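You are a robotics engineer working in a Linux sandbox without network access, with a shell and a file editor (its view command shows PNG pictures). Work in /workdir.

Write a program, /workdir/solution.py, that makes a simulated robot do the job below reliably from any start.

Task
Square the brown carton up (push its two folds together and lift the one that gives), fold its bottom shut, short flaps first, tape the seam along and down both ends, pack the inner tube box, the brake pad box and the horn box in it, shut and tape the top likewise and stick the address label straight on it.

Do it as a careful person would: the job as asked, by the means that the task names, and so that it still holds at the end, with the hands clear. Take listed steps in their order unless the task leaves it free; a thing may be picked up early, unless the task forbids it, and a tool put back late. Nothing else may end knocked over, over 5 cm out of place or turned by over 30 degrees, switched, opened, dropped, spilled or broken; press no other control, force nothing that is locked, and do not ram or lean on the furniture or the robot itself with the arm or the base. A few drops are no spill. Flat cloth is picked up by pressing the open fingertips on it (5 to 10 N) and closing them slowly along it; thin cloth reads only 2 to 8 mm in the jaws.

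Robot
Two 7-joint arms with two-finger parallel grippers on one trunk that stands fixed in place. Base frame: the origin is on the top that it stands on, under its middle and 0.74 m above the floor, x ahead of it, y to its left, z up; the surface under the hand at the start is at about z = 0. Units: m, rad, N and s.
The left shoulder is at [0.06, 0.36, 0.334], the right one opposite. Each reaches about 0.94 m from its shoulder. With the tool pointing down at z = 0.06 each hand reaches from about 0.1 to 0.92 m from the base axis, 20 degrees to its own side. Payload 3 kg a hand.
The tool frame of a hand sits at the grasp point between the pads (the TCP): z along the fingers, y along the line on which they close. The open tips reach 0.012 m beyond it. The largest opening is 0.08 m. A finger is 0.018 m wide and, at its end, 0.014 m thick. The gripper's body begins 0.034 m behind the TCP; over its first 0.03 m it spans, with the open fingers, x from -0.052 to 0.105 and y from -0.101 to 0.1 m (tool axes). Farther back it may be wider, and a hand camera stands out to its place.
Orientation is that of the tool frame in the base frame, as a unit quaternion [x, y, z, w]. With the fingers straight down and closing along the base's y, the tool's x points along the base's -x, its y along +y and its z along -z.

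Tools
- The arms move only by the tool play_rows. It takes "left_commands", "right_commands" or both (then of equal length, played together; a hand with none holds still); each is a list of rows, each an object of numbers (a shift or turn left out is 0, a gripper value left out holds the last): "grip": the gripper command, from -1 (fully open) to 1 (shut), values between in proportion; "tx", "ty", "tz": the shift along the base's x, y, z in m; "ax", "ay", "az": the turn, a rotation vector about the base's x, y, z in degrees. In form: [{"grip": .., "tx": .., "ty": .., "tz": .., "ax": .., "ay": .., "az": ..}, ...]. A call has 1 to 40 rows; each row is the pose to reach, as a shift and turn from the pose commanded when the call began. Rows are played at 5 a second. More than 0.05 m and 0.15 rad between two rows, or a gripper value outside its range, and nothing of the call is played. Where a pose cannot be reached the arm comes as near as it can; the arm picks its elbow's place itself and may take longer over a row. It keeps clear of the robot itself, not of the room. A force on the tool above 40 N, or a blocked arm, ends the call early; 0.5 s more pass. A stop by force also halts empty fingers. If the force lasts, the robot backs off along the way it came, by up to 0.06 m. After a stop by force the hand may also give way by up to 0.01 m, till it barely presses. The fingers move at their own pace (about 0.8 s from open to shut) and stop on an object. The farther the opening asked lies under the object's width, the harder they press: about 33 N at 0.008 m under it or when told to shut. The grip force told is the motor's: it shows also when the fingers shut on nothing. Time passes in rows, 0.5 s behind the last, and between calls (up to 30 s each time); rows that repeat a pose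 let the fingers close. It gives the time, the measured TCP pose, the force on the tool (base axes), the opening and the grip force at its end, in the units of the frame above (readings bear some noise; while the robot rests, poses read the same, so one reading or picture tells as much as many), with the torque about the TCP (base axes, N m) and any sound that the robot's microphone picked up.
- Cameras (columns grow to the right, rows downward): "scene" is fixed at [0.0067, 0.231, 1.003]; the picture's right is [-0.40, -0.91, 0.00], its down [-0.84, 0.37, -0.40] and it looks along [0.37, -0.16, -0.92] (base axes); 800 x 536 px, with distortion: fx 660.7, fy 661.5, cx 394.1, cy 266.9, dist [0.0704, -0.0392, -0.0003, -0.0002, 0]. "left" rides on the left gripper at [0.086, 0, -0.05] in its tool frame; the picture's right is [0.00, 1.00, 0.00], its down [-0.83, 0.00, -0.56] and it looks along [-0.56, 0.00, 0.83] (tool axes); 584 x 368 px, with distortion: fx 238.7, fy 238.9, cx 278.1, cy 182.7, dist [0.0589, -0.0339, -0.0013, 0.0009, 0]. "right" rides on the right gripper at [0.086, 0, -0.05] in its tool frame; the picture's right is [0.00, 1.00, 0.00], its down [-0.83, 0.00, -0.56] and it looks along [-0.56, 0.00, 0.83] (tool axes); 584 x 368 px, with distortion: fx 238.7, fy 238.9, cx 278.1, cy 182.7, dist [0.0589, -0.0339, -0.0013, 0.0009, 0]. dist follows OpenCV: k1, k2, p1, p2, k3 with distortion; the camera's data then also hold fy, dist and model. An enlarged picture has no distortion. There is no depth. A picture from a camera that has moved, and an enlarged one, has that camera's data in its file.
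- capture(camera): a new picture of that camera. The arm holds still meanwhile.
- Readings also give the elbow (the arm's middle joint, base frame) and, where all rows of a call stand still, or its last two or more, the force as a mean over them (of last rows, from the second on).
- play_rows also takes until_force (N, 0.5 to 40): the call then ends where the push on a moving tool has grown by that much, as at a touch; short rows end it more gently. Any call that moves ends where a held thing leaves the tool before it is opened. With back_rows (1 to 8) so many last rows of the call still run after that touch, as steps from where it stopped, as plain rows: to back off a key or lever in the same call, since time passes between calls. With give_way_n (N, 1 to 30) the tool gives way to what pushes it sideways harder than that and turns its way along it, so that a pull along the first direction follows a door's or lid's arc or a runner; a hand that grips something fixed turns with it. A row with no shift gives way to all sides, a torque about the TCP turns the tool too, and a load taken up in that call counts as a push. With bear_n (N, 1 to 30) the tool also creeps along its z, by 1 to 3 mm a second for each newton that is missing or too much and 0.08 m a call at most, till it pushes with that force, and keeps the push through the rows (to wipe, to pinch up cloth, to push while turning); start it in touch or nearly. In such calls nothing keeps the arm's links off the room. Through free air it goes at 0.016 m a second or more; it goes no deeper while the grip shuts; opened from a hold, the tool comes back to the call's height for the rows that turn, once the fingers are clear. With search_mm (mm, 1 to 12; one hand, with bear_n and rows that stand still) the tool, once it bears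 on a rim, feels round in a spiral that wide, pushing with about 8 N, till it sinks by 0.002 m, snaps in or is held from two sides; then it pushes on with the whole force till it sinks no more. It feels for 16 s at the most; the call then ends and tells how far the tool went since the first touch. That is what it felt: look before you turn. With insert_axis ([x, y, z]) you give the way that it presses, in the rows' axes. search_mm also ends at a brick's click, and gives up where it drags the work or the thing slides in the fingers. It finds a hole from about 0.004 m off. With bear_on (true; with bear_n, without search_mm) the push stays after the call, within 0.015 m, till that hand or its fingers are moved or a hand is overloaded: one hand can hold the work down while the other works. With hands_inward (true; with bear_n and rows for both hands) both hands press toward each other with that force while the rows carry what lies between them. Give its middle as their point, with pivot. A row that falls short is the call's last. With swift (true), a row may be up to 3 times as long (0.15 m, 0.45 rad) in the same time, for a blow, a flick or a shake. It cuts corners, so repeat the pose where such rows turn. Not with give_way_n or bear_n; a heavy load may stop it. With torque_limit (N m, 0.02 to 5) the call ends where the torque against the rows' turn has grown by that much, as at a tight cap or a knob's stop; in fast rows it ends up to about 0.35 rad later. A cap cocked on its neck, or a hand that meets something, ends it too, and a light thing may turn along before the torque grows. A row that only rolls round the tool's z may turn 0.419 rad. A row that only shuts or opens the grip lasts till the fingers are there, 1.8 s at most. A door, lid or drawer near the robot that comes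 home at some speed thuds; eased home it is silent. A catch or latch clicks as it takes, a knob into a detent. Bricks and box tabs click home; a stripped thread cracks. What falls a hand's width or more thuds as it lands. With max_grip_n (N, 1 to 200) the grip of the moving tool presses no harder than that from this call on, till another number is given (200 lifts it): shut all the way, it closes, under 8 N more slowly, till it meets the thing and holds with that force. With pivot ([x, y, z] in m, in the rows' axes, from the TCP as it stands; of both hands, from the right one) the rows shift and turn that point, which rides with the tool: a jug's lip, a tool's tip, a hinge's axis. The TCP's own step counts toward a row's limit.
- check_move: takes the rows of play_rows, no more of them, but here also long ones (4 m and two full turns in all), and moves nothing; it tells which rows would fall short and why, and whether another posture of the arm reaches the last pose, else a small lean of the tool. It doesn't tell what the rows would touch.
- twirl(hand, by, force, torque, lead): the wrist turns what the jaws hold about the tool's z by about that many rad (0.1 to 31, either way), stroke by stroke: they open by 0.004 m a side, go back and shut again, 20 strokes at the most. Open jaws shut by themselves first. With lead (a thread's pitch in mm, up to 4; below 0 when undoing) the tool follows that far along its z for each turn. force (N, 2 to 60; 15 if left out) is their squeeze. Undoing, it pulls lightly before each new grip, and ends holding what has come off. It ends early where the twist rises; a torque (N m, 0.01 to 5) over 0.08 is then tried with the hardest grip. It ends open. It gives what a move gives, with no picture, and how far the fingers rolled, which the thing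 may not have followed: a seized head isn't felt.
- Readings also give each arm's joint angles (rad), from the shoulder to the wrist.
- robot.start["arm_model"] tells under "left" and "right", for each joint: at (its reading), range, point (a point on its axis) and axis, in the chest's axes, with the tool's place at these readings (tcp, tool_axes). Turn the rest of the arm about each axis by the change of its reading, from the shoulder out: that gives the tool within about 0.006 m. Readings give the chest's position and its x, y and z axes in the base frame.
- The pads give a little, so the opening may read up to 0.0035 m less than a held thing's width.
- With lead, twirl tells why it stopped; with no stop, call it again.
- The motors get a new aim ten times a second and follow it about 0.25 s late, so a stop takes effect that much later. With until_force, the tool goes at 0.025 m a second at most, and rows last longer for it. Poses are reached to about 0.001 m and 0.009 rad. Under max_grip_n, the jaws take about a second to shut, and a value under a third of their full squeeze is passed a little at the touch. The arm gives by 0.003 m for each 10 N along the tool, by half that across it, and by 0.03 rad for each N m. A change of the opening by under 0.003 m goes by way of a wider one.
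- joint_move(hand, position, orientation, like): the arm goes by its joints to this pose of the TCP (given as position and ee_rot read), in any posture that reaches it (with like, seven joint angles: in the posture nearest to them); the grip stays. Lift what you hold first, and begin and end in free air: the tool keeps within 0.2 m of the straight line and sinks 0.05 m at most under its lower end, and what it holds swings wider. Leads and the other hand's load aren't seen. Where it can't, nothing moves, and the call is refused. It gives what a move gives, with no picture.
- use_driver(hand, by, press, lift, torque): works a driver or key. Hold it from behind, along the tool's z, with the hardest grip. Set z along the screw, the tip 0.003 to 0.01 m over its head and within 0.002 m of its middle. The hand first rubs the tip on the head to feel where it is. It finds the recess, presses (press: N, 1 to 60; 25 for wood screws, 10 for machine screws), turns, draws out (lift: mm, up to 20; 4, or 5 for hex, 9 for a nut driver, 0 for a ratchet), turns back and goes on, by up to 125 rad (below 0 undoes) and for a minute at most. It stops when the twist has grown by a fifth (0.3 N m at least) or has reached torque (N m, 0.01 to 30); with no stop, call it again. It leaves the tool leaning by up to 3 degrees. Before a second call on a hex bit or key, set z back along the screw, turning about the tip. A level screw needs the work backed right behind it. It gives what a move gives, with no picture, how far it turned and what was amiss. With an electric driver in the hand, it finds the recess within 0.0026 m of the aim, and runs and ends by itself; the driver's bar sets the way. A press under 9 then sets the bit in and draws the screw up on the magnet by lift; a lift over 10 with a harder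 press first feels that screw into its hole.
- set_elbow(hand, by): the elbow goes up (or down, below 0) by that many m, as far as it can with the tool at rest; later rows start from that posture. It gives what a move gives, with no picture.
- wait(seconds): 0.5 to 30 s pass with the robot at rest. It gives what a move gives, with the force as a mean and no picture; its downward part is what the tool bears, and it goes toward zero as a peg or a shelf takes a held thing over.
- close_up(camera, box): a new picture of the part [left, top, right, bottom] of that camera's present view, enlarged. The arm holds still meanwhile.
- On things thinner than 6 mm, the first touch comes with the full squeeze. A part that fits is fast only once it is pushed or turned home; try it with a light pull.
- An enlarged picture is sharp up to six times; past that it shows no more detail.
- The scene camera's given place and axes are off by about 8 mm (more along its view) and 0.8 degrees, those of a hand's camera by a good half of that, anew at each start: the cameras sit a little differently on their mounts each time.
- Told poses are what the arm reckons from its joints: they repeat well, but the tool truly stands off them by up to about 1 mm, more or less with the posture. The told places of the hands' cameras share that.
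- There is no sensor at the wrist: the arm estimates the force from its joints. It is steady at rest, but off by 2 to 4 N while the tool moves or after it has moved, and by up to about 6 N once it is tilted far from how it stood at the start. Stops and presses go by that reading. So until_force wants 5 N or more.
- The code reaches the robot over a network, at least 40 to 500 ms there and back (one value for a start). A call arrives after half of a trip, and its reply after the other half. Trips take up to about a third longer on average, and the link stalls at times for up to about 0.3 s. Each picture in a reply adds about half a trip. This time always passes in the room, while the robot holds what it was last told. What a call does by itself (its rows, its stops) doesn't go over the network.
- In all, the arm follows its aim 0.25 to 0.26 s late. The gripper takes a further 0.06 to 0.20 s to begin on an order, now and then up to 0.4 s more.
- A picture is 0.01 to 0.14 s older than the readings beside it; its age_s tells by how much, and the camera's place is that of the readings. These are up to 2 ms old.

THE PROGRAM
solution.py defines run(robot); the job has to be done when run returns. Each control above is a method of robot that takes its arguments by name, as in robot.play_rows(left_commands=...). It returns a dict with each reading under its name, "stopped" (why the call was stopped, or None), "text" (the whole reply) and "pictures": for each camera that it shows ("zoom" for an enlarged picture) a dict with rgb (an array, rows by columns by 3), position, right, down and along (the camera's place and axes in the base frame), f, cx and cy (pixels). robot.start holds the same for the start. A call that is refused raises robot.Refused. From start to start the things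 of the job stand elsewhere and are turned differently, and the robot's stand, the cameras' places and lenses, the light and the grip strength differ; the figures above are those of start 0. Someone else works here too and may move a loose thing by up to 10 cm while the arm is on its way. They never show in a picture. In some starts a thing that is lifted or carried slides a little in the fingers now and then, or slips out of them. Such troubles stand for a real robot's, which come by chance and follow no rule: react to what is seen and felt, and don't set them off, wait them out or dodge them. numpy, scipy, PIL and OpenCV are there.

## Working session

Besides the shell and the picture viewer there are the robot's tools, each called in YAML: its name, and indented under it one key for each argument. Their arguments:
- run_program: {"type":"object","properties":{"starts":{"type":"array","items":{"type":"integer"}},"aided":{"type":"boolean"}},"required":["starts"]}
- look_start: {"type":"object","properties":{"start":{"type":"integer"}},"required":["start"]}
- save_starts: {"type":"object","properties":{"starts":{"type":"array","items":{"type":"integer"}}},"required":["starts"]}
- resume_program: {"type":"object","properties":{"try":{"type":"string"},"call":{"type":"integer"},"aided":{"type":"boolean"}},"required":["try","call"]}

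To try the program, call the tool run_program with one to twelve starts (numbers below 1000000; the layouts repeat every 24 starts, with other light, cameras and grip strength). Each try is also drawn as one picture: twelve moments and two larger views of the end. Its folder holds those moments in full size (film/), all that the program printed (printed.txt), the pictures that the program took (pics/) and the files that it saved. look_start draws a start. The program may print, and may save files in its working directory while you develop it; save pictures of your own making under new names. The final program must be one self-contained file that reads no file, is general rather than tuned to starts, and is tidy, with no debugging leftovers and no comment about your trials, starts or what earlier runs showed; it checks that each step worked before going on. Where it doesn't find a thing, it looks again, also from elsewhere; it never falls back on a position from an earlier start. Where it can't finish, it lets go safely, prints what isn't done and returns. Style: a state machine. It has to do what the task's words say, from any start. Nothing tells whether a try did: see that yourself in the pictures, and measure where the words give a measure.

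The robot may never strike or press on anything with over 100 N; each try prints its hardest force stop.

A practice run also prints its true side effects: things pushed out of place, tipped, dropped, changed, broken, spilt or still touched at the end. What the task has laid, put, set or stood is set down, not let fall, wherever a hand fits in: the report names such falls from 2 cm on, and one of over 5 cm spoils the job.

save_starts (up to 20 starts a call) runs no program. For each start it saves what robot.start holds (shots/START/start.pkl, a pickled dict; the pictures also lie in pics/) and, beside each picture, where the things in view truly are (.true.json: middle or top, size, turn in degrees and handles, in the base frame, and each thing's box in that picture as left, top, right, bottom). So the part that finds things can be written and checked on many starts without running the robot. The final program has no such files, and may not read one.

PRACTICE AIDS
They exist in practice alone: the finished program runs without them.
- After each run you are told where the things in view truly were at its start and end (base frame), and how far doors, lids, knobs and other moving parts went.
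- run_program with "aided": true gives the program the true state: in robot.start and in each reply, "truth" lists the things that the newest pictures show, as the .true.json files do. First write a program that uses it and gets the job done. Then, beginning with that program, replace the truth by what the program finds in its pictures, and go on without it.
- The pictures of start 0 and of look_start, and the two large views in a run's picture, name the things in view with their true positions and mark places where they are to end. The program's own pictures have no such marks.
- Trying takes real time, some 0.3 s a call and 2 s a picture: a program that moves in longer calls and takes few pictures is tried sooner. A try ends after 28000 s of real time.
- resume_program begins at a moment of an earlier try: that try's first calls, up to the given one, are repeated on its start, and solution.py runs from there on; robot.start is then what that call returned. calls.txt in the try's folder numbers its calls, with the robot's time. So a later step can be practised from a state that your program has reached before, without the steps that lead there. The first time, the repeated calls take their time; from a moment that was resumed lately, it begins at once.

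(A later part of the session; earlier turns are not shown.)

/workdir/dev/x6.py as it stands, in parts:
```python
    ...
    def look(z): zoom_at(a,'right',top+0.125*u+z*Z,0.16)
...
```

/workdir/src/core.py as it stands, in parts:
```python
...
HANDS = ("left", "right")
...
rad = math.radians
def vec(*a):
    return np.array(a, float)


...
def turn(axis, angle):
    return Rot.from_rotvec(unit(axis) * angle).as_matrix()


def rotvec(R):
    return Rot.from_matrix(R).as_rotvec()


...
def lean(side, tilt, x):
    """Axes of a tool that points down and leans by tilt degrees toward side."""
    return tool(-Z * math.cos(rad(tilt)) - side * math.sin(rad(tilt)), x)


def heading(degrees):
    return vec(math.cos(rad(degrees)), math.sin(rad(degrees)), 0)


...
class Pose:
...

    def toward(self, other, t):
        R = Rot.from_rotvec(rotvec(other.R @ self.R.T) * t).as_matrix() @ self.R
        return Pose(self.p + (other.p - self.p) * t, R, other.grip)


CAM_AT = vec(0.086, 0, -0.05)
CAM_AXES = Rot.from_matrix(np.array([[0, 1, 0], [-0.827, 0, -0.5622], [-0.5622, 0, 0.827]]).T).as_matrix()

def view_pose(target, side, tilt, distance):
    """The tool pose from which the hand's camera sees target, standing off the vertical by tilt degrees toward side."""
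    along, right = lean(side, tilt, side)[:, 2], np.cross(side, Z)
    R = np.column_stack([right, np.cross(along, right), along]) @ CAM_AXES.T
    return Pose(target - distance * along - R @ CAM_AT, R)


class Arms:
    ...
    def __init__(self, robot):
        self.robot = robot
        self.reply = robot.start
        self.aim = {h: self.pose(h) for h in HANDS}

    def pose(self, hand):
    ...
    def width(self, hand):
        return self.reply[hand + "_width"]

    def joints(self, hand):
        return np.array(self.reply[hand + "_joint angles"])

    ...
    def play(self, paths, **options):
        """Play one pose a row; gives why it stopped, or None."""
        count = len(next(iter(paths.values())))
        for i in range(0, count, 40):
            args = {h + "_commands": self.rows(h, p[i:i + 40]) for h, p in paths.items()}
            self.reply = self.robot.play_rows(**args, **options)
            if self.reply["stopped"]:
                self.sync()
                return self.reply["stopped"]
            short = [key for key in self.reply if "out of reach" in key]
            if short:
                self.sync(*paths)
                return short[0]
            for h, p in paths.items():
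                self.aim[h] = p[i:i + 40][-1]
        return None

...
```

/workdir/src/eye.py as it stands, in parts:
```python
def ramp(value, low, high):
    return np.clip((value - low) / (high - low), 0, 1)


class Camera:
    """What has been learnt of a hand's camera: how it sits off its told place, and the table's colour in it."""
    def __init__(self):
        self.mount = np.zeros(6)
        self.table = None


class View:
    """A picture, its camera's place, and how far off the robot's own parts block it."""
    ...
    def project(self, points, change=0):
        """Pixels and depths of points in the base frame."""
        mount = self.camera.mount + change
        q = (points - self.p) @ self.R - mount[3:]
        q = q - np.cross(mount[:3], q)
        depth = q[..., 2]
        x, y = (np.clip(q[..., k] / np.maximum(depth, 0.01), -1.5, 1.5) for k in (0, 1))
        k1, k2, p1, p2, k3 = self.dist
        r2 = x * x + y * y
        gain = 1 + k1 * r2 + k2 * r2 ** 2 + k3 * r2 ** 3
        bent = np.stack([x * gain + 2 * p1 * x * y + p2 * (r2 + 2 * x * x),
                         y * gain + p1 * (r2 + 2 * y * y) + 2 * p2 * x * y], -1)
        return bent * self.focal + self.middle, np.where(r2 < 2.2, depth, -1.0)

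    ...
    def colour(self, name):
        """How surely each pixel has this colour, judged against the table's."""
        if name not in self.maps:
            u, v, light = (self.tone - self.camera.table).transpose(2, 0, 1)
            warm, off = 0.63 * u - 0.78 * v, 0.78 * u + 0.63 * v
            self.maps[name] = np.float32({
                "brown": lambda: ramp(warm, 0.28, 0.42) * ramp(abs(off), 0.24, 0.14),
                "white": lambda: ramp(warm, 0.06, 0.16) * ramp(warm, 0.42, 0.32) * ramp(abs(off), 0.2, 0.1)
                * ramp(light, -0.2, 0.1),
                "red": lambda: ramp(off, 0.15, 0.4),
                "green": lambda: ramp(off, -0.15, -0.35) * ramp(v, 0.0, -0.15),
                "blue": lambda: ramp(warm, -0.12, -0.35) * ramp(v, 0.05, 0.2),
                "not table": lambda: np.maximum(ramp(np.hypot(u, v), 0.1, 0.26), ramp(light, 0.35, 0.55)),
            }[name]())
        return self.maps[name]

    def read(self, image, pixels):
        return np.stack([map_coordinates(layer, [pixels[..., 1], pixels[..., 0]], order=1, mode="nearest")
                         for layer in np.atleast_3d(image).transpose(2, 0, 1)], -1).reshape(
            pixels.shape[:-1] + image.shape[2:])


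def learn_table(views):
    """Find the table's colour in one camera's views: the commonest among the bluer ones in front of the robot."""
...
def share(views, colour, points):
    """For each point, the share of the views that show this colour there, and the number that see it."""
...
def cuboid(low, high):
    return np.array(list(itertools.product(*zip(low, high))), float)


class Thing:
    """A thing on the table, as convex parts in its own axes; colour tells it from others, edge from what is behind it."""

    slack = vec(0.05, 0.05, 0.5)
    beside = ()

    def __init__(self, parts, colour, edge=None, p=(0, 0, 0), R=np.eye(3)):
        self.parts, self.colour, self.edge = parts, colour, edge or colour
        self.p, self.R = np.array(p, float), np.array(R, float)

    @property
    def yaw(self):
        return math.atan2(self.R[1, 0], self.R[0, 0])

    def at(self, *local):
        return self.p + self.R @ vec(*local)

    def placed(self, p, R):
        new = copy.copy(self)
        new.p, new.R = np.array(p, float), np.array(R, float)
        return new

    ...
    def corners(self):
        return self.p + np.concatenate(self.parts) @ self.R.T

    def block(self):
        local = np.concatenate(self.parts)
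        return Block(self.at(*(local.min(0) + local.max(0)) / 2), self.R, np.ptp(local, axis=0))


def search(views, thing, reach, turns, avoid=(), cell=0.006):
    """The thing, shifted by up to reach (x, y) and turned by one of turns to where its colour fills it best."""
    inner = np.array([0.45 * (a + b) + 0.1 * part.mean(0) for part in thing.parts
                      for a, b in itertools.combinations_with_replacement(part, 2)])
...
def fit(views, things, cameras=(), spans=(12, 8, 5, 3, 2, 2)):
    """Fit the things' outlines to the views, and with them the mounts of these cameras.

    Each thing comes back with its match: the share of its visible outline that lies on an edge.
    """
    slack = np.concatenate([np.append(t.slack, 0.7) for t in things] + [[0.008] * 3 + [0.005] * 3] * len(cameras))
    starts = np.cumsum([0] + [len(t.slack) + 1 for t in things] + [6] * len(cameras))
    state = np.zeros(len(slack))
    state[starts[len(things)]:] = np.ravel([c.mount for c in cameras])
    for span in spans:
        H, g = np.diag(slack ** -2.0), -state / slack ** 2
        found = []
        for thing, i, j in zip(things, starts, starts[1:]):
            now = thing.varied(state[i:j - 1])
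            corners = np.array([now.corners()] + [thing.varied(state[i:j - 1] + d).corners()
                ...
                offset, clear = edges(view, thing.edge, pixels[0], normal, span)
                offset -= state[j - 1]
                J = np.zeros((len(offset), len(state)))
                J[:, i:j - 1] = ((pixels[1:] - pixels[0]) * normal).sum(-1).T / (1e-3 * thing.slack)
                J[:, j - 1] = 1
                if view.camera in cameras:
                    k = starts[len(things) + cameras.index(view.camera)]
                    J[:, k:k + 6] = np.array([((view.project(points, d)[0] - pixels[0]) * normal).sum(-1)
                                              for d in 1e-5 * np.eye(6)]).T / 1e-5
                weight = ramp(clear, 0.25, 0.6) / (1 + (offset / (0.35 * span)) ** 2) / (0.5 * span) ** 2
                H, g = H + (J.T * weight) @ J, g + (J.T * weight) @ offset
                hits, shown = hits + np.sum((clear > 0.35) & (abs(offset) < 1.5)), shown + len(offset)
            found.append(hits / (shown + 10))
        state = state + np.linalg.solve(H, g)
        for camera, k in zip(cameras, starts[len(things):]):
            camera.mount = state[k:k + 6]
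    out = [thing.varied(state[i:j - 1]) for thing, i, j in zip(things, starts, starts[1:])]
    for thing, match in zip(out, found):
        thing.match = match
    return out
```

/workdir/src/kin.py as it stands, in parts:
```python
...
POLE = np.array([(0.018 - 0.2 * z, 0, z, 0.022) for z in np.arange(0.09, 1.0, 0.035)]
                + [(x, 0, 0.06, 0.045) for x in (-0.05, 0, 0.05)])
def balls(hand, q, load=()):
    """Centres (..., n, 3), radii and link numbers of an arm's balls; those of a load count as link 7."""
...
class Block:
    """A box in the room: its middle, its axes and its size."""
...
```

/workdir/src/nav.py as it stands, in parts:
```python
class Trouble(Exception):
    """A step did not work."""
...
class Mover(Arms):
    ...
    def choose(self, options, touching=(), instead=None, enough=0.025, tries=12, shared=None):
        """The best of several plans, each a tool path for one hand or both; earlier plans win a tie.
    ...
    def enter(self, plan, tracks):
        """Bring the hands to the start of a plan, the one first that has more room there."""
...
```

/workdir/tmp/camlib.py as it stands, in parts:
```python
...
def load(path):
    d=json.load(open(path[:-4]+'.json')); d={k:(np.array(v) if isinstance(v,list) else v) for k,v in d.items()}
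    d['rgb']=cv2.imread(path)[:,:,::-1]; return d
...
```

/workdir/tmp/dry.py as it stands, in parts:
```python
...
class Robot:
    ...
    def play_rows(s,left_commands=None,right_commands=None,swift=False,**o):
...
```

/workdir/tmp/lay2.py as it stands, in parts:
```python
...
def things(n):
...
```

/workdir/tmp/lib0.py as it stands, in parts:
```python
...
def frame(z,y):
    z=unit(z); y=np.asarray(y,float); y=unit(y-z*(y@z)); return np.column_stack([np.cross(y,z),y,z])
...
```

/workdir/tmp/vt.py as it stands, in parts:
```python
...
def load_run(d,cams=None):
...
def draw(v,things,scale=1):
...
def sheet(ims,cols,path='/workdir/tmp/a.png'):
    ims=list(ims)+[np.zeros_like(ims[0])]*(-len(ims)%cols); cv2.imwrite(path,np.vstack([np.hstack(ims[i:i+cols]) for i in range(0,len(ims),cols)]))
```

View /workdir/tmp/a.png

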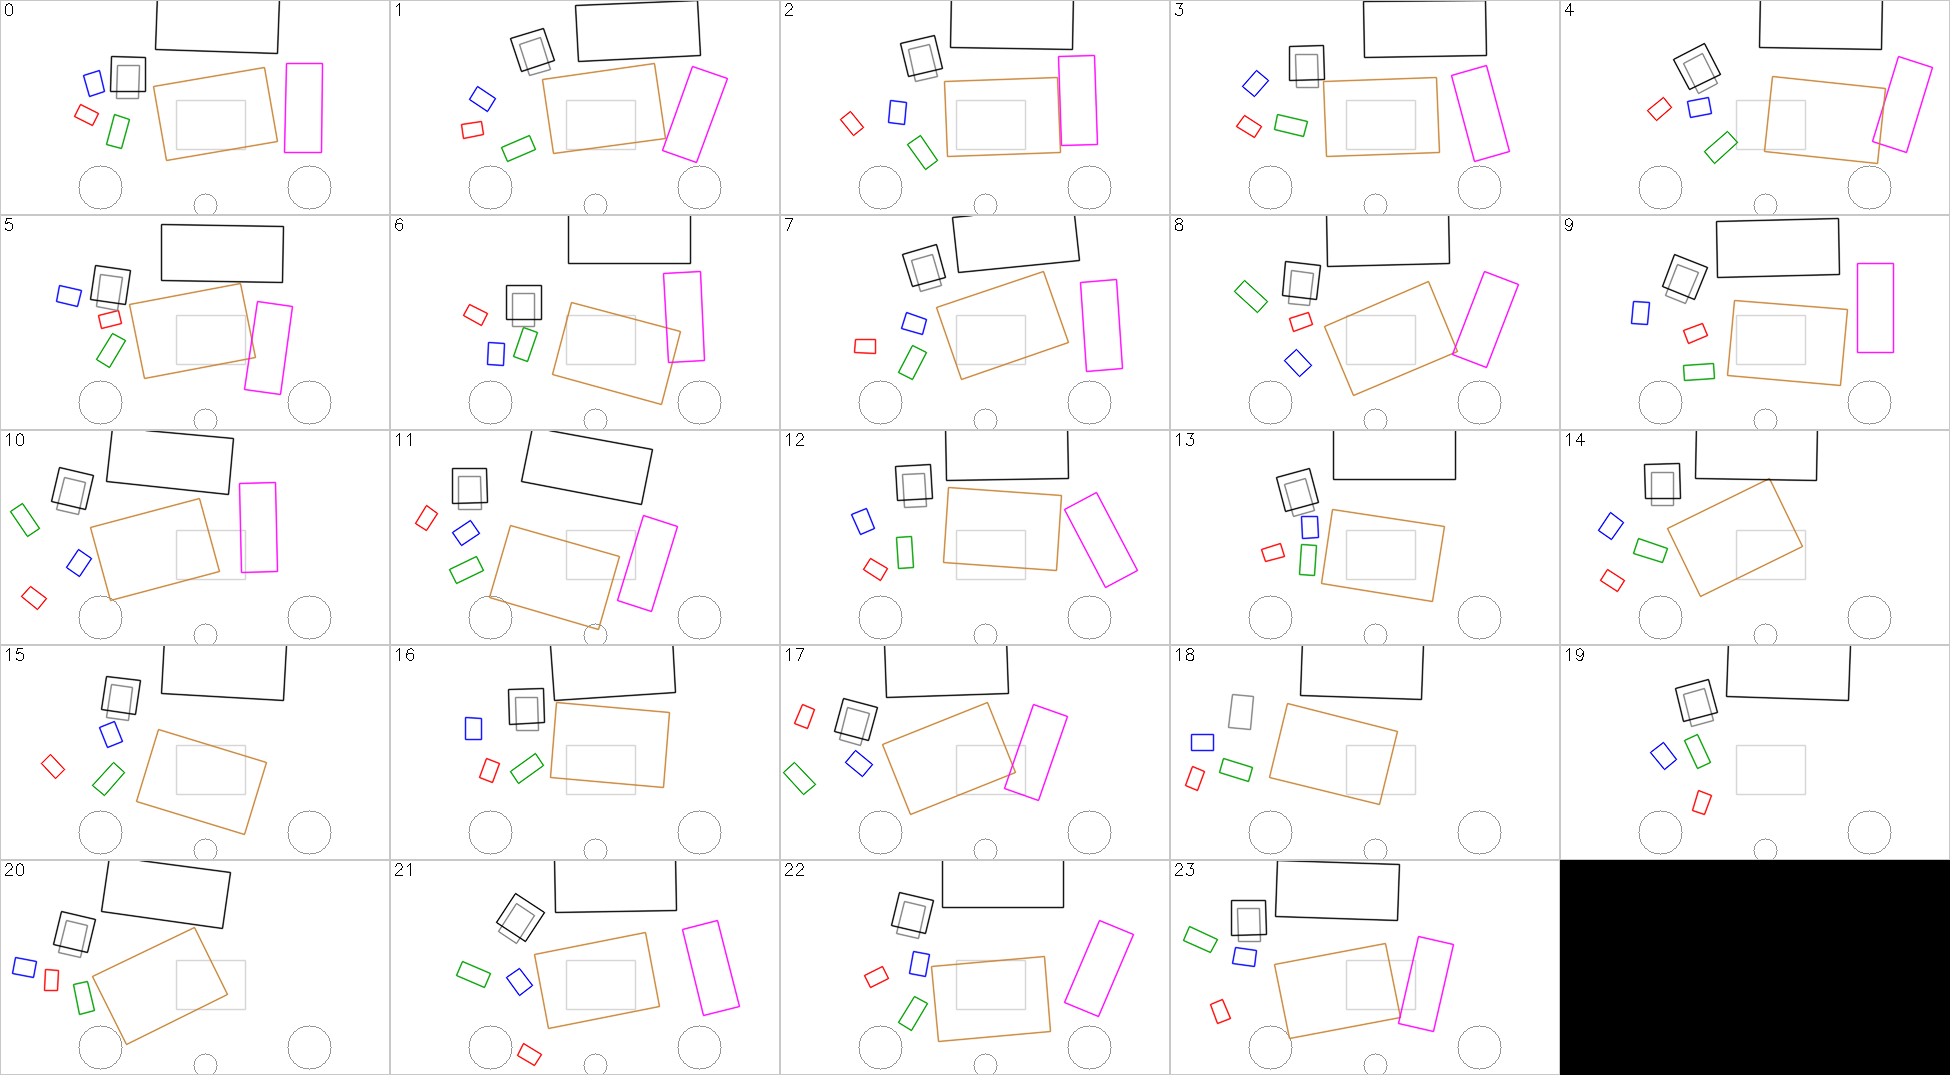

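```bash
cd /workdir
python3 - <<'E'
s=open('src/core.py').read()
s=s.replace('''    def toward(self, other, t):''','''    def on(self, p, R):
        """This pose, given in the frame (p, R), in the base frame."""
        return Pose(p + R @ self.p, R @ self.R, self.grip)

    def toward(self, other, t):''')
s=s.replace('''def view_pose(target, side, tilt, distance):
    """The tool pose from which the hand's camera sees target, standing off the vertical by tilt degrees toward side."""
    along, right = lean(side, tilt, side)[:, 2], np.cross(side, Z)
    R = np.column_stack([right, np.cross(along, right), along]) @ CAM_AXES.T
    return Pose(target - distance * along - R @ CAM_AT, R)''','''def view_pose(target, side, tilt, distance, high=0):
    """The tool pose from which the hand's camera sees target, high degrees above the picture's middle.

    The camera stands off the vertical through target by tilt degrees toward side.
    """
    along, right = lean(side, tilt + high, side)[:, 2], np.cross(side, Z)
    R = np.column_stack([right, np.cross(along, right), along]) @ CAM_AXES.T
    return Pose(target - distance * lean(side, tilt, side)[:, 2] - R @ CAM_AT, R)''')
s=s.replace('''        self.reply = robot.start
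''','''        self.reply = robot.start
        self.heard = ""
''').replace('''            self.reply = self.robot.play_rows(**args, **options)
''','''            self.reply = self.robot.play_rows(**args, **options)
            self.heard += str(self.reply.get("heard", ""))
''')
open('src/core.py','w').write(s)
s=open('src/eye.py').read()
s=s.replace('''ramp(off, -0.15, -0.35) * ramp(v, 0.0, -0.15),''','''ramp(off, -0.15, -0.35) * ramp(v, 0.0, -0.15) * ramp(u, 0.05, -0.1),''')
s=s.replace('''    def block(self):
        local = np.concatenate(self.parts)
        return Block(self.at(*(local.min(0) + local.max(0)) / 2), self.R, np.ptp(local, axis=0))
''','''    def block(self):
        local = np.concatenate(self.parts)
        return Block(self.at(*(local.min(0) + local.max(0)) / 2), self.R, np.ptp(local, axis=0))

    def blocks(self, name):
        """The blocks that stand for it in planning."""
        return {key: Block(self.at(*b.p), self.R @ b.R, b.size) for key, b in self.solids.items()} or {name: self.block()}
''').replace('''    beside = ()
''','''    beside = ()
    solids = {}
    match = 0.0
''')
open('src/eye.py','w').write(s)
E
cat > src/things.py <<'E'


# The carton: half its outer length, height and width, its flaps' length, and how far out and up they are hinged.
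HALF = vec(0.119, 0.053, 0.084)
FLAP, CARD = 0.0815, 0.004
HINGE = {"short": (0.117, 0.047), "long": (0.082, 0.051)}
SIDES = np.array([X, Z, -X, -Z])
FLAT = 2.0
# The carton's axes as it lies at first, stands on its top, lies on its back and stands on its bottom.
LYING, INVERTED, ON_BACK, UPRIGHT = (turn(Z, rad(-90)) @ turn(X, rad(a)) for a in (0, -90, 0, 90))


class Carton(Thing):
    """The carton: its middle, its axes (along, toward its top, across), the angle in its corners and those of its flaps.

    flaps[end][side] is 0 in line with the wall and 90 shut; end 0 is the bottom, and the sides go as in SIDES.
    """

    def __init__(self, p, R, corner=90.0, flaps=np.zeros((2, 4))):
        self.corner, self.flaps = corner, np.array(flaps, float)
        slant = vec(math.cos(rad(corner)), 0, math.sin(rad(corner)))
        parts = []
        for side, sign in enumerate((1, 1, -1, -1)):
            middle, along, half = (0.08 * sign * slant, X, 0.115) if side % 2 else (0.115 * sign * X, slant, 0.08)
            out = np.cross(along, Y) * sign * (1 if side % 2 else -1)
            height = HINGE["long" if side % 2 else "short"][1]
            wall = cuboid((-half - 0.001, 0, -height), (half + 0.001, CARD, height))
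            parts.append(middle + wall @ np.array([along, out, Y]))
            for up, angle in zip((-Y, Y), np.radians(self.flaps[:, side])):
                way = up * math.cos(angle) - out * math.sin(angle)
                plate = cuboid((0.002 - half, -CARD / 2, 0), (half - 0.002, CARD / 2, FLAP))
                parts.append(middle + out * CARD / 2 + up * height + plate @ np.array([along, np.cross(along, way), way]))
        super().__init__(parts, "brown", None, p, R)
        self.p[2] -= self.corners()[:, 2].min()
        self.end = int(self.R[2, 1] > 0)
        self.slack = vec(0.05, 0.05, 0.5, 0.1 if corner < 4 else 3, *[8 if abs(self.R[2, 1]) > 0.5 else 0.5] * 4)

    def varied(self, change):
        flaps = self.flaps.copy()
        flaps[self.end] += change[4:]
        return Carton(self.p + vec(*change[:2], 0), turn(Z, change[2]) @ self.R, self.corner + change[3], flaps)

    @property
    def along(self):
        """The way of the seam, toward the robot's right."""
        return self.R[:, 0]

    @property
    def across(self):
        """The level way across the seam, away from the robot."""
        return np.cross(Z, self.along)

    def top(self, along=0.0, across=0.0, over=0.0):
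        return self.p + along * self.along + across * self.across + (HALF[1] + over) * Z

    def hinge(self, kind, out):
        return self.p + out * HINGE[kind][0] + Z * HINGE[kind][1]

    def angle(self, out):
        """The angle of the upper flap on the side out."""
        return self.flaps[self.end, (SIDES @ self.R.T @ out).argmax()]

    def pair(self, kind):
        return self.flaps[self.end, int(kind == "long")::2]

    def folded(self, **angles):
        """The carton with its upper short or long flaps at these angles."""
        flaps = self.flaps.copy()
        for kind, angle in angles.items():
            flaps[self.end, int(kind == "long")::2] = angle
        return Carton(self.p, self.R, self.corner, flaps)

    def body(self):
        """Its walls as a block, short of their rim."""
        return Block(self.p - 0.02 * Z, self.R, 2 * HALF)

    def resting(self, p, R, lift=0.0):
        """The carton at p and turned to R, with its lowest corner this high over the table."""
        new = Carton(p, R, self.corner, self.flaps)
        new.p[2] += lift
        return new

    def rolled(self, way, angle):
        """The carton tipped by angle degrees toward way, over its lowest edge on that side."""
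        block = self.block()
        edge = block.p * (1, 1, 0) + way * (np.abs(way @ block.R) @ block.size / 2)
        R = turn(np.cross(Z, way), rad(angle))
        return self.placed(edge + R @ (self.p - edge), R @ self.R)

    def between(self, goal, count, lift=0.0):
        """Stages from here to goal, both included, with the lowest corner this high over the table."""
        stages = [Pose(self.p, self.R).toward(Pose(goal.p, goal.R), t) for t in np.linspace(0, 1, count)]
        return [self.resting(stage.p, stage.R, lift) for stage in stages]


def disc(x, y, radius, z):
    angles = np.arange(12) * math.pi / 6
    return np.column_stack([x + radius * np.cos(angles), y + radius * np.sin(angles), np.full(12, z)])


def solid(low, high):
    return Block((vec(*low) + high) / 2, np.eye(3), vec(*high) - low)


def box(size, colour):
    return Thing([cuboid(-vec(*size) / 2, vec(*size) / 2)], colour, "not table", Z * size[2] / 2)


BOXES = {"inner tube box": box((0.105, 0.052, 0.05), "green"), "brake pad box": box((0.07, 0.046, 0.03), "red"),
         "horn box": box((0.075, 0.055, 0.045), "blue")}

# The tape gun lies on its side; its frame sits in the roller, with x along the handle. Its hub and handle are red.
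GUN = Thing([disc(-0.103, 0.06, 0.038, 0.025), cuboid((-0.293, 0.023, -0.015), (-0.168, 0.0438, 0.015))], "red",
            p=0.029 * Z)
GUN.solids = {"gun roll": solid((-0.156, 0.007, -0.029), (-0.05, 0.113, 0.029)),
              "gun head": solid((-0.06, -0.012, -0.029), (0.013, 0.05, 0.029)),
              "gun handle": solid((-0.295, 0.02, -0.029), (-0.15, 0.047, 0.016))}

# The label's near end (-y) overhangs its feeder.
LABEL = Thing([cuboid((-0.038, -0.057, 0), (0.038, 0.057, 0.0002))], "white", p=0.0755 * Z)
LABEL.solids = {"feeder": solid((-0.06, -0.036, -0.0755), (0.06, 0.085, 0))}

# The leaflet leans back; the lower part of its face is enough to place it.
LEAFLET = Thing([np.array([(x, -0.09 + 0.608 * z, z) for x in (a, a + 0.14) for z in (0, 0.09)])
                 for a in (-0.21, -0.07, 0.07)], "white")
LEAFLET.beside = [(x, -0.105, 0) for x in np.linspace(-0.2, 0.2, 12)] + [(x, -0.06, 0.05) for x in (-0.23, 0.23)] * 2
LEAFLET.solids = {"leaflet": Block((0, 0.03, 0.102), turn(X, rad(58.7)), (0.43, 0.31, 0.1))}
E
cat > src/look.py <<'E'


# The views of the whole table: the hand, the point looked at, the side that the camera stands on and its tilt.
SURVEY = [("right", (0.33, -0.38), 180, -5), ("right", (0.28, -0.2), 0, 27), ("right", (0.32, -0.05), -90, 25),
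          ("right", (0.34, -0.05), 180, 15), ("left", (0.33, 0.45), 180, -5), ("left", (0.28, 0.3), 0, 27),
          ("left", (0.32, 0.1), 90, 25), ("left", (0.34, 0.05), 180, 15)]
SECOND_SURVEY = [("right", (0.35, -0.5), 90, 20), ("right", (0.25, -0.15), -45, 30), ("right", (0.25, 0.15), -30, 25),
                 ("left", (0.3, 0.58), -90, 15), ("left", (0.15, 0.35), 30, 35), ("left", (0.42, 0.3), 90, 20)]
# Where each thing is searched for: its model, the region's middle and reach, and the turns that it may have.
SEARCH = {"carton": (Carton(0 * Z, LYING, FLAT), (0.3, 0), (0.2, 0.35), range(-45, 46, 5)),
          "gun": (GUN, (0.47, -0.35), (0.25, 0.35), range(-90, 91, 5)),
          "leaflet": (LEAFLET.placed(0 * Z, LYING), (0.61, 0), (0.09, 0.3), range(-20, 21, 4)),
          "label": (LABEL.placed(LABEL.p, LYING), (0.42, 0.33), (0.18, 0.3), range(-50, 51, 5)),
          **{name: (model, (0.27, 0.25), (0.3, 0.5), range(0, 180, 10)) for name, model in BOXES.items()}}
FOUND = 0.4


class Looker(Mover):
    """Arms that find the things with their hand cameras and keep track of them."""

    def __init__(self, robot):
        super().__init__(robot)
        self.cameras = {h: Camera() for h in HANDS}
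        self.things = {}
        self.overview = []

    @property
    def carton(self):
        return self.things["carton"]

    def note(self, name, thing):
        self.things[name] = thing
        self.blocks.update(thing.blocks(name))

    def forget(self, name):
        """The thing no longer stands in the way."""
        for key in self.things[name].blocks(name):
            self.blocks.pop(key, None)

    def picture(self, hand):
        hiding = [POLE]
        for h in HANDS:
            centres, radii, link = balls(h, self.joints(h), self.load[h])
            hiding.append(np.column_stack([centres, 1.1 * radii])[(link < 5) | (link == 7) | (h != hand)])
            pose, half = self.pose(h), self.width(h) / 2
            hiding.append([(*(pose.p + pose.R @ vec(0, side * (half + y), z)), radius) for side in (1, -1)
                           for y, z, radius in ((0.007, 0.002, 0.02), (0.016, -0.016, 0.02), (0.024, -0.032, 0.023))])
        hiding = np.concatenate(hiding)
        return View(self.robot.capture(camera=hand)["pictures"][hand], self.cameras[hand], hiding[:, :3], hiding[:, 3])

    def view(self, hand, target, side, tilt, distance, high=8):
        """A picture of target, as a list; it is empty if the hand can get to no place near that side."""
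        options = [{hand: [view_pose(target, heading(side + d), k * tilt, far * distance, high)]}
                   for k, far in ((1, 1), (0.5, 1.2)) for d in (0, 20, -20, 45, -45, 75, -75)]
        room, plan, tracks = self.choose(options, tries=len(options))
        if room < 0.01:
            return []
        self.enter(plan, tracks)
        return [self.picture(hand)]

    def tour(self, stops):
        return [view for hand, xy, side, tilt in stops if hand not in self.busy
                for view in self.view(hand, vec(*xy, 0), side, tilt, 0.45, 0)]

    def seek(self, views, name, thing, reach, turns):
        """The thing's best place in the views, within reach of where it is given."""
        rival = {"brake pad box": "gun", "label": "leaflet"}.get(name)
        avoid = self.things[rival].blocks(rival).values() if rival in self.things else ()
        return search(views, thing, reach, turns, avoid)

    def seek_anywhere(self, views, name):
        model, middle, reach, turns = SEARCH[name]
        if name == "carton" and name in self.things:
            model = self.carton
        return self.seek(views, name, model.placed((*middle, model.p[2]), model.R), reach, turns)

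    def survey_table(self):
        """Find all the things, and learn the cameras' colours and mounts from the same pictures."""
        views, self.things = [], {}
        for stops in (SURVEY, SECOND_SURVEY):
            views += self.tour(stops)
            for camera in self.cameras.values():
                learn_table([view for view in views if view.camera is camera])
            for name in SEARCH:
                self.things[name] = self.seek_anywhere(views, name)
            found = fit(views, list(self.things.values()), list(self.cameras.values()), (12, 8, 8, 5, 5, 3, 2, 2))
            missing = [name for name, thing in zip(SEARCH, found) if thing.match < (0.2 if name == "leaflet" else FOUND)]
            if not missing:
                self.overview, self.blocks = views, {}
                for name, thing in zip(SEARCH, found):
                    self.note(name, thing)
                return
        raise Trouble("not found: " + ", ".join(missing))

    def views_of(self, name, hands):
        thing = self.things[name]
        target, distance = (thing.p + 0.03 * Z, 0.38) if name == "carton" else (thing.block().p, 0.3)
        sides = {"left": 60, "right": -60}
        stops = [(h, sides[h]) for h in hands] + [(hands[0], -sides[hands[0]] / 3)] * (len(hands) == 1)
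        return [view for hand, side in stops for view in self.view(hand, target, side, 28, distance)]

    def find(self, name, hands=HANDS):
        """Look at a thing where it should be; if it is not there, look all over the table."""
        thing = self.things[name]
        views = self.views_of(name, hands)
        turns = range(0, 180, 10) if name in BOXES else range(-40, 41, 5)
        guesses = [thing, self.seek(views, name, thing, (0.11, 0.11), turns)] if views else [thing]
        best = max((fit(views, [guess])[0] for guess in guesses), key=lambda t: t.match)
        for stops in (SURVEY, SECOND_SURVEY):
            if best.match < FOUND:
                views += self.tour(stops)
                best = fit(views, [self.seek_anywhere(views, name)])[0]
        if best.match < FOUND:
            raise Trouble("the %s is not to be seen" % name)
        self.note(name, best)
        return best

    def confirm(self, name, hands):
        """Make sure, from where these hands are now, that nobody has moved the thing."""
        thing, views = self.things[name], [self.picture(hand) for hand in hands]
        now = fit(views, [thing], spans=(24, 12, 8, 5, 3))[0]
        inner = np.array([thing.at(*part.mean(0) + 0.6 * (corner - part.mean(0))) for part in thing.parts for corner in part])
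        filled, count = share(views, thing.edge, inner)
        shift = np.linalg.norm(now.block().p - thing.block().p)
        if (now.match > FOUND and shift > 0.008) or (filled * count).sum() < 0.6 * count.sum():
            raise Trouble("the %s has moved" % name)

    def bare(self, points):
        """Which of these points the survey showed as bare table."""
        taken, count = share(self.overview, "not table", points)
        return (taken < 0.35) & (count > 0)
E
cat > tmp/v1.py <<'E'
exec(open('/workdir/tmp/vt.py').read())
exec(open('/workdir/src/nav.py').read()); exec(open('/workdir/src/look.py').read())
def find_all(V,cams):
    a=Looker.__new__(Looker); a.cameras=cams; it=iter([V,[]]); a.tour=lambda s:next(it); a.survey_table(); return a
def errs(S,T):
    s=''
    for n,t in S.items():
        q=T[{'carton':'brown carton','gun':'red tape gun','leaflet':'carton leaflet','label':'address label'}.get(n,n)]; R=turn(Z,rad(q['yaw']))
        p=vec(*q['centre'])+R@{'carton':vec(.08,0,0)}.get(n,vec(0,0,0)); e=1e3*((t.at(-.1415,.0505,0) if n=='gun' else t.p)-p)@R
        s+='|%s %4.1f %4.1f %4.1f %.2f'%(n[:3],e[0],e[1],(math.degrees(t.yaw)-q['yaw']+90)%180-90,t.match)
    return s
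if __name__=='__main__':
  for n in map(int,sys.argv[1:]):
    V,T,cams=load_run('runs/041_start%d'%n); t0=time.time(); a=find_all(V,cams); S=a.things
    print(n,'%.0fs'%(time.time()-t0),errs(S,T))
    if len(sys.argv)==2: sheet([draw(v,S.values()) for v in V],3)
E
python3 tmp/v1.py 0 1 2 3 4 5 6 7 8 9 10 11
```

```text
0 1s |car  1.0  1.0  0.1 0.95|gun -1.3 -1.5  0.1 0.89|lea  2.6 -3.5 -0.7 0.51|lab -0.8  1.1 -0.1 0.92|inn -0.4 -1.7  0.3 0.70|bra  0.7  1.0  0.5 0.82|hor -1.7 -2.4  0.2 0.61
1 1s |car -0.0  1.7  0.2 0.96|gun -1.0  1.2  0.3 0.85|lea -1.7 -4.9  0.4 0.58|lab -1.2  1.3 -0.0 0.88|inn  1.0 -1.5  0.4 0.73|bra -1.0  1.6  0.8 0.86|hor -2.0 -0.4  0.8 0.76
2 1s |car -0.2 -0.3 -0.6 0.96|gun -2.5 -0.3  0.4 0.90|lea  1.9 -4.5 -0.2 0.60|lab  0.3  1.9  0.1 0.89|inn -0.8 -1.0 -0.1 0.74|bra -1.9 -2.4 -0.3 0.87|hor  1.0  1.5 -0.3 0.68
3 1s |car  0.7  0.5  0.2 0.94|gun -0.8 -0.0  0.4 0.82|lea  0.1 -3.9 -0.1 0.58|lab  2.7  0.4  0.1 0.88|inn -1.5 -0.5 -0.3 0.80|bra -2.1  0.1 -0.2 0.81|hor  1.6 -1.1  1.4 0.71
4 1s |car  2.8  1.6 -0.6 0.88|gun  2.0 -5.5  0.3 0.84|lea  1.8 -1.3 -0.2 0.45|lab  0.7  0.6  0.2 0.90|inn -0.8 -1.0  0.8 0.70|bra -1.6 -0.4  0.1 0.87|hor -0.7 -2.3  0.4 0.73
5 1s |car  0.1  0.1  0.4 0.95|gun -1.8 -0.7  0.6 0.90|lea  1.6 -6.1 -0.0 0.54|lab  0.1 -0.4  0.3 0.93|inn  0.8 -0.4  0.5 0.67|bra  0.0  0.6  1.1 0.91|hor -0.0 -0.4  0.1 0.64
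6 1s |car -0.6  0.4 -0.1 0.99|gun -2.0  0.3 -0.3 0.91|lea  1.5 -5.5 -0.5 0.59|lab  0.2  0.4 -0.1 0.92|inn -0.3 -1.1 -0.0 0.57|bra -1.3 -0.8  0.3 0.81|hor -0.2  1.7  0.2 0.70
7 1s |car  0.1 -0.4 -0.2 0.96|gun -2.1  0.6  0.5 0.88|lea -0.3 -6.4 -0.5 0.61|lab -0.9 -0.5 -0.1 0.87|inn  0.8  0.0  0.8 0.66|bra  0.3  2.0  1.6 0.87|hor  0.8  1.1  0.3 0.75
8 1s |car -0.8  0.0  0.4 0.97|gun -1.7  1.8  0.2 0.86|lea  0.1 -5.6  0.2 0.56|lab -1.0 -0.8  0.6 0.91|inn  0.3 -2.6 -0.0 0.67|bra  1.8  0.0  0.0 0.89|hor  0.6  2.1 -0.3 0.71
9 1s |car  0.5  2.1  0.4 0.96|gun  0.6 -1.2 -0.2 0.88|lea  0.5 -4.0 -0.0 0.55|lab -0.3  0.2 -0.3 0.92|inn  0.1  0.2 -0.2 0.75|bra  0.2  1.4  0.3 0.89|hor -0.9 -0.6  0.9 0.72
10 1s |car -0.8  0.7 -0.1 0.98|gun -0.9  0.1  0.4 0.92|lea 98.4 -8.1 -0.0 0.36|lab -1.2  0.7  0.3 0.93|inn  0.4  2.8  0.0 0.56|bra -2.1 -3.2  1.4 0.67|hor -1.4  1.1  1.5 0.64
11 1s |car  0.7  0.9  0.5 0.97|gun -1.3 -0.5 -0.2 0.91|lea  0.5 -5.7  0.1 0.53|lab  1.5 -0.4  0.3 0.93|inn  0.7  0.2  0.6 0.63|bra  0.1  0.1  0.5 0.87|hor -0.6 -0.3  0.4 0.64
```

```bash
cd /workdir; sed -i 's/(x, -0.09 + 0.608 \* z, z)/(x, -0.095 + 0.608 * z, z)/; s/(x, -0.105, 0)/(x, -0.11, 0)/' src/things.py; cat > tmp/v3.py <<'E'
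exec(open('/workdir/tmp/v1.py').read().split("if __name__")[0])
V,T,cams=load_run('runs/041_start4'); a=find_all(V,cams); print([c.mount*1e3 for c in cams.values()]); ims=[draw(v,a.things.values()) for v in V[:4]]
S=dict(zip(a.things,fit(V,list(a.things.values()),list(cams.values()),(8,5,5,5,3,3,3,2,2)))); print(errs(S,T),[c.mount*1e3 for c in cams.values()])
V,T,cams=load_run('runs/041_start10'); a=find_all(V,cams)
ims+=[cv2.cvtColor(np.uint8(255*V[i].colour('white')),8) for i in (1,2,3,5,6)]
sheet(ims,3)
E
python3 tmp/v3.py
```

```text
[array([-3.6, -2.8, -2.4,  5. , -4.3,  1.9]), array([ -2.4, -12.6,  10.6,   0.2,   2.9, -14.3])]
|car  2.9  1.6 -0.6 0.88|gun  2.2 -5.5  0.3 0.84|lea -78.7  1.0 -0.1 0.35|lab  0.7  0.7  0.2 0.90|inn -0.8 -0.9  0.9 0.71|bra -1.5 -0.4  0.2 0.87|hor -0.6 -2.3  0.5 0.73 [array([-3.4, -2.8, -2.4,  5. , -4.2,  1.9]), array([ -2.9, -12.4,  10.8,   0. ,   2.7, -14.2])]
```

View /workdir/tmp/a.png

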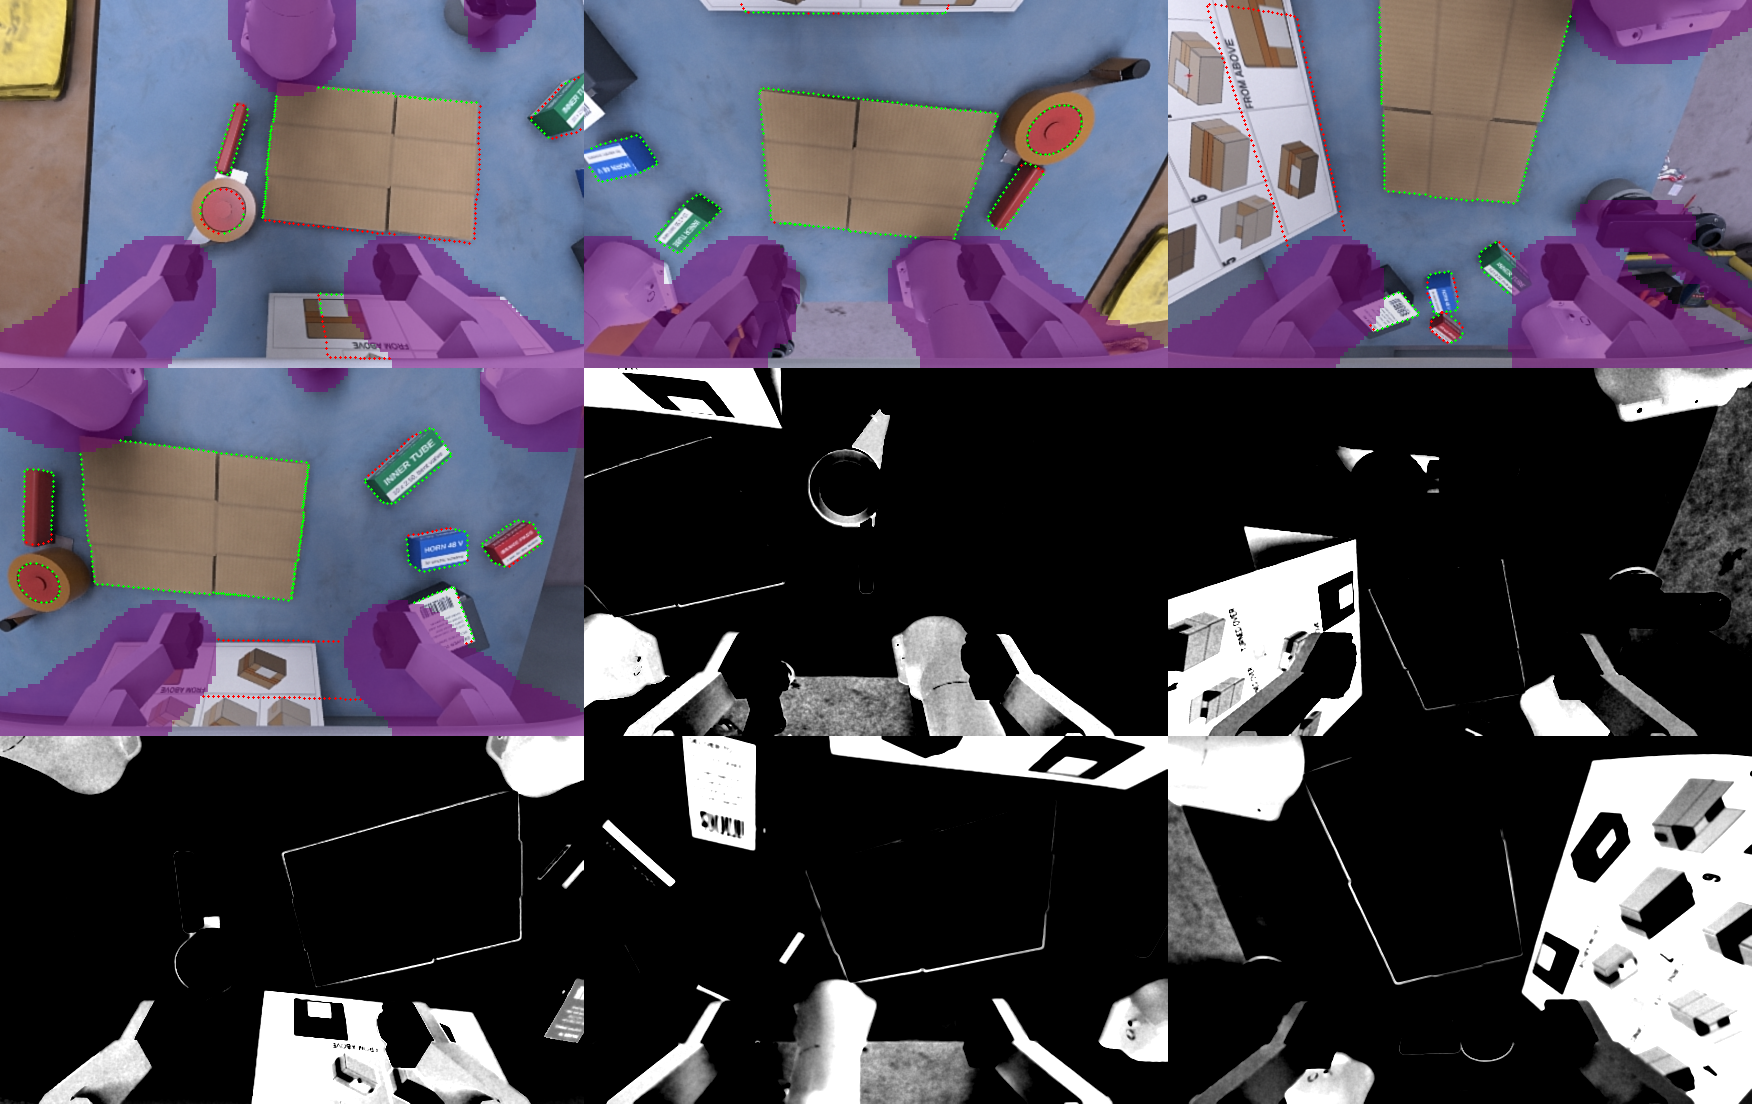

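```bash
cd /workdir; cat > tmp/v4.py <<'E'
exec(open('/workdir/tmp/v1.py').read().split("if __name__")[0])
for n in (4,0,9):
    d='runs/041_start%d'%n; V,T,cams=load_run(d); log=pickle.load(open(d+'/log.pkl','rb')); i=0; s=''
    for j,(nm,k,r) in enumerate(log):
        if nm=='capture':
            v=V[i]; i+=1; _,kk,rr=log[j-1]; h=v.hand
            P=Pose(kk['position'],Rot.from_quat(kk['orientation']).as_matrix()); Q=Pose(rr[h+'_position'],Rot.from_quat(rr[h+'_ee_rot']).as_matrix())
            s+=' [%.1f %.1f %.0f]'%(1e3*np.linalg.norm(v.p-P.p-P.R@CAM_AT),1e3*np.linalg.norm(v.p-Q.p-Q.R@CAM_AT),1e3*np.linalg.norm(rotvec(v.R@(Q.R@CAM_AXES).T)))
    print(n,s)
    a=find_all(V,cams); print([ '%.2f'%fit([v],[a.things['carton']],spans=(2,))[0].match for v in V])
E
python3 tmp/v4.py; sed -n 1,8p runs/041_start4/calls.txt | cut -c1-150
```

```text
4  [1.3 0.8 1] [1.0 1.1 2] [1.3 1.2 2] [0.9 1.2 2] [0.9 0.5 1] [1.0 0.8 2] [0.7 0.7 0] [0.6 0.5 3]
['0.56', '0.92', '0.91', '0.94', '0.68', '0.55', '0.72', '0.92']
0  [1.0 1.3 4] [1.2 1.0 1] [1.0 0.8 1] [1.0 1.3 2] [1.3 0.9 1] [1.2 0.9 1] [0.7 0.8 1] [0.8 0.9 2]
['0.63', '0.78', '0.94', '0.89', '0.62', '0.48', '0.89', '0.85']
9  [0.9 1.2 2] [1.0 1.3 2] [0.9 1.1 4] [1.1 1.3 4] [1.0 0.6 2] [0.7 0.8 2] [0.4 0.4 2] [0.8 0.8 3]
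['0.45', '0.61', '0.57', '0.81', '0.50', '0.58', '0.74', '0.80']
1 1.4 s play_rows
2 3.6 s joint_move
3 3.7 s capture
4 8.0 s joint_move
5 8.1 s capture
6 12.1 s joint_move
7 12.2 s capture
8 14.9 s joint_move
```

```bash
cd /workdir; python3 - <<'E'
s=open('src/things.py').read()
s=s.replace('''for x in (a, a + 0.14) for z in (0, 0.09)])
                 for a in (-0.21, -0.07, 0.07)], "white")''','''for x in (a, a + 0.042) for z in (0, 0.06)])
                 for a in np.arange(-0.21, 0.2, 0.042)], "white", "not table")''').replace("np.linspace(-0.2, 0.2, 12)] + [(x, -0.06, 0.05) for x in (-0.23, 0.23)] * 2","np.linspace(-0.2, 0.2, 30)] + [(x, -0.08, 0.025) for x in (-0.23, 0.23)] * 6")
open('src/things.py','w').write(s)
E
cat > tmp/v5.py <<'E'
import sys
src=open('/workdir/tmp/v1.py').read().split("if __name__")[0]
exec(src)
e=open('/workdir/src/eye.py').read()
e=e.replace("np.zeros(6)","np.zeros(9)").replace("- mount[3:]","- mount[3:6]").replace("return bent * self.focal + self.middle","return bent * self.focal*(1+mount[6]) + self.middle+240*mount[7:]").replace("[0.005] * 3]","[0.006] * 3+[SF,SC,SC]]").replace("[6] * len","[9] * len").replace("k + 6","k + 9").replace("np.eye(6)","np.eye(9)").replace("        state = state + np","        global SW; SW=state[starts[1:len(things)+1]-1]\n        state = state + np")
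exec(e.split("class Thing")[0]); exec("def fit"+e.split("def fit")[1])
for SF,SC in ((1e-6,1e-6),(.02,1e-6),(.02,.02)):
  E=[]
  for n in range(12):
    V,T,cams=load_run('runs/041_start%d'%n); a=find_all(V,cams); s=errs(a.things,T); E.append([[float(x) for x in p.split()[1:]] for p in s.split('|')[1:]])
    if n in(0,4,9): print(n,[c.mount*1e3 for c in cams.values()],SW)
  E=np.array(E); print(SF,SC,'rms',np.sqrt((E[...,:2]**2).mean((0,2))),'max',abs(E[...,:2]).max((0,2)),'match',E[...,3].mean(0)*100)
E
python3 tmp/v5.py
```

```text
0 [array([-9.7,  5.4,  5.6, -2.5, -4. ,  3.5, -0. , -0. ,  0. ]), array([-5.3,  6.4, -0.6, -3.4, -2.7, -2.2,  0. , -0. , -0. ])] [-1.   0.1 -2.2  0.7  0.3  0.5 -0.1]
4 [array([-2.3, -2.4, -2. ,  4.9, -3.9,  2.2, -0. , -0. ,  0. ]), array([ -2.7, -13. ,  11.4,   0.4,   2.8, -14.2,   0. ,  -0. ,  -0. ])] [-0.3  0.2  0.5  0.7  0.3  0.7  0.1]
9 [array([-0.6,  7.7, -0.7, -2.5, -0.6, -3.7, -0. ,  0. ,  0. ]), array([ 4.3, -6. , -6.9,  2.7,  4.6,  0.1,  0. , -0. , -0. ])] [-1.1  0.1 -0.6  0.7 -0.1  0.7  0.1]
1e-06 1e-06 rms [1.  1.7 2.4 1.  1.1 1.4 1.3] max [2.8 5.6 6.7 2.6 2.8 3.3 2.5] match [95.5 87.8 54.7 90.4 67.9 84.  68.9]
0 [array([-8.7,  5.4,  5.5, -2.5, -3.7,  5.8, -5.6, -0. , -0. ]), array([-5.3,  6.4, -0.8, -3.4, -2.7, -2.4,  0.4, -0. , -0. ])] [-1.   0.1 -2.1  0.7  0.3  0.5 -0.1]
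4 [array([-1.5, -2.1, -2.3,  4.8, -3.6,  4.5, -5.9, -0. , -0. ]), array([ -5.1, -13.1,  11.1,   0.5,   1.8, -19.4,  12.2,  -0. ,  -0. ])] [-0.3  0.3  0.6  0.6  0.3  0.7  0.1]
9 [array([-0.5,  7.7, -0.7, -2.5, -0.6, -3.6, -0.3,  0. ,  0. ]), array([ 4.2, -5.8, -6.9,  2.6,  4.6, -0.5,  1.3, -0. , -0. ])] [-1.1  0.1 -0.6  0.7 -0.1  0.7  0.1]
0.02 1e-06 rms [1.  1.8 2.4 1.  1.1 1.4 1.3] max [2.8 5.7 6.7 2.6 2.9 3.4 2.5] match [95.7 88.  54.8 90.2 68.1 84.5 69.1]
0 [array([-6.9,  5. ,  5.3, -2.8, -4.1,  6.9, -8.2, -1.5, -3.2]), array([-4.5,  6. , -0.8, -4. , -3. , -2.3,  0.4, -1.8, -1.6])] [-1.   0.1 -2.2  0.7  0.3  0.5 -0.2]
4 [array([-4.2, -3.4, -2.5,  3.6, -3.5,  1.4,  2.2, -4.5,  3.1]), array([  2.6, -13.2,  11.3,  -3.4,  -1.8, -16.2,   6.6, -10. , -16.1])] [-0.3  0.3  0.8  0.6  0.3  0.7  0. ]
9 [array([-0.8,  8.2, -0.9, -2.2, -0.3, -3.7, -0.3,  1.3,  1. ]), array([  6.4,  -6.3,  -6.5,  -2.4,   4.1,  -0.5,   1.8, -13. ,  -3.7])] [-1.1  0.1 -0.5  0.7 -0.1  0.7  0.2]
0.02 0.02 rms [1.  1.6 2.5 1.  1.1 1.4 1.3] max [2.7 4.8 6.7 2.6 2.7 3.6 2.5] match [95.3 88.7 54.6 90.8 68.1 83.9 69.3]
```

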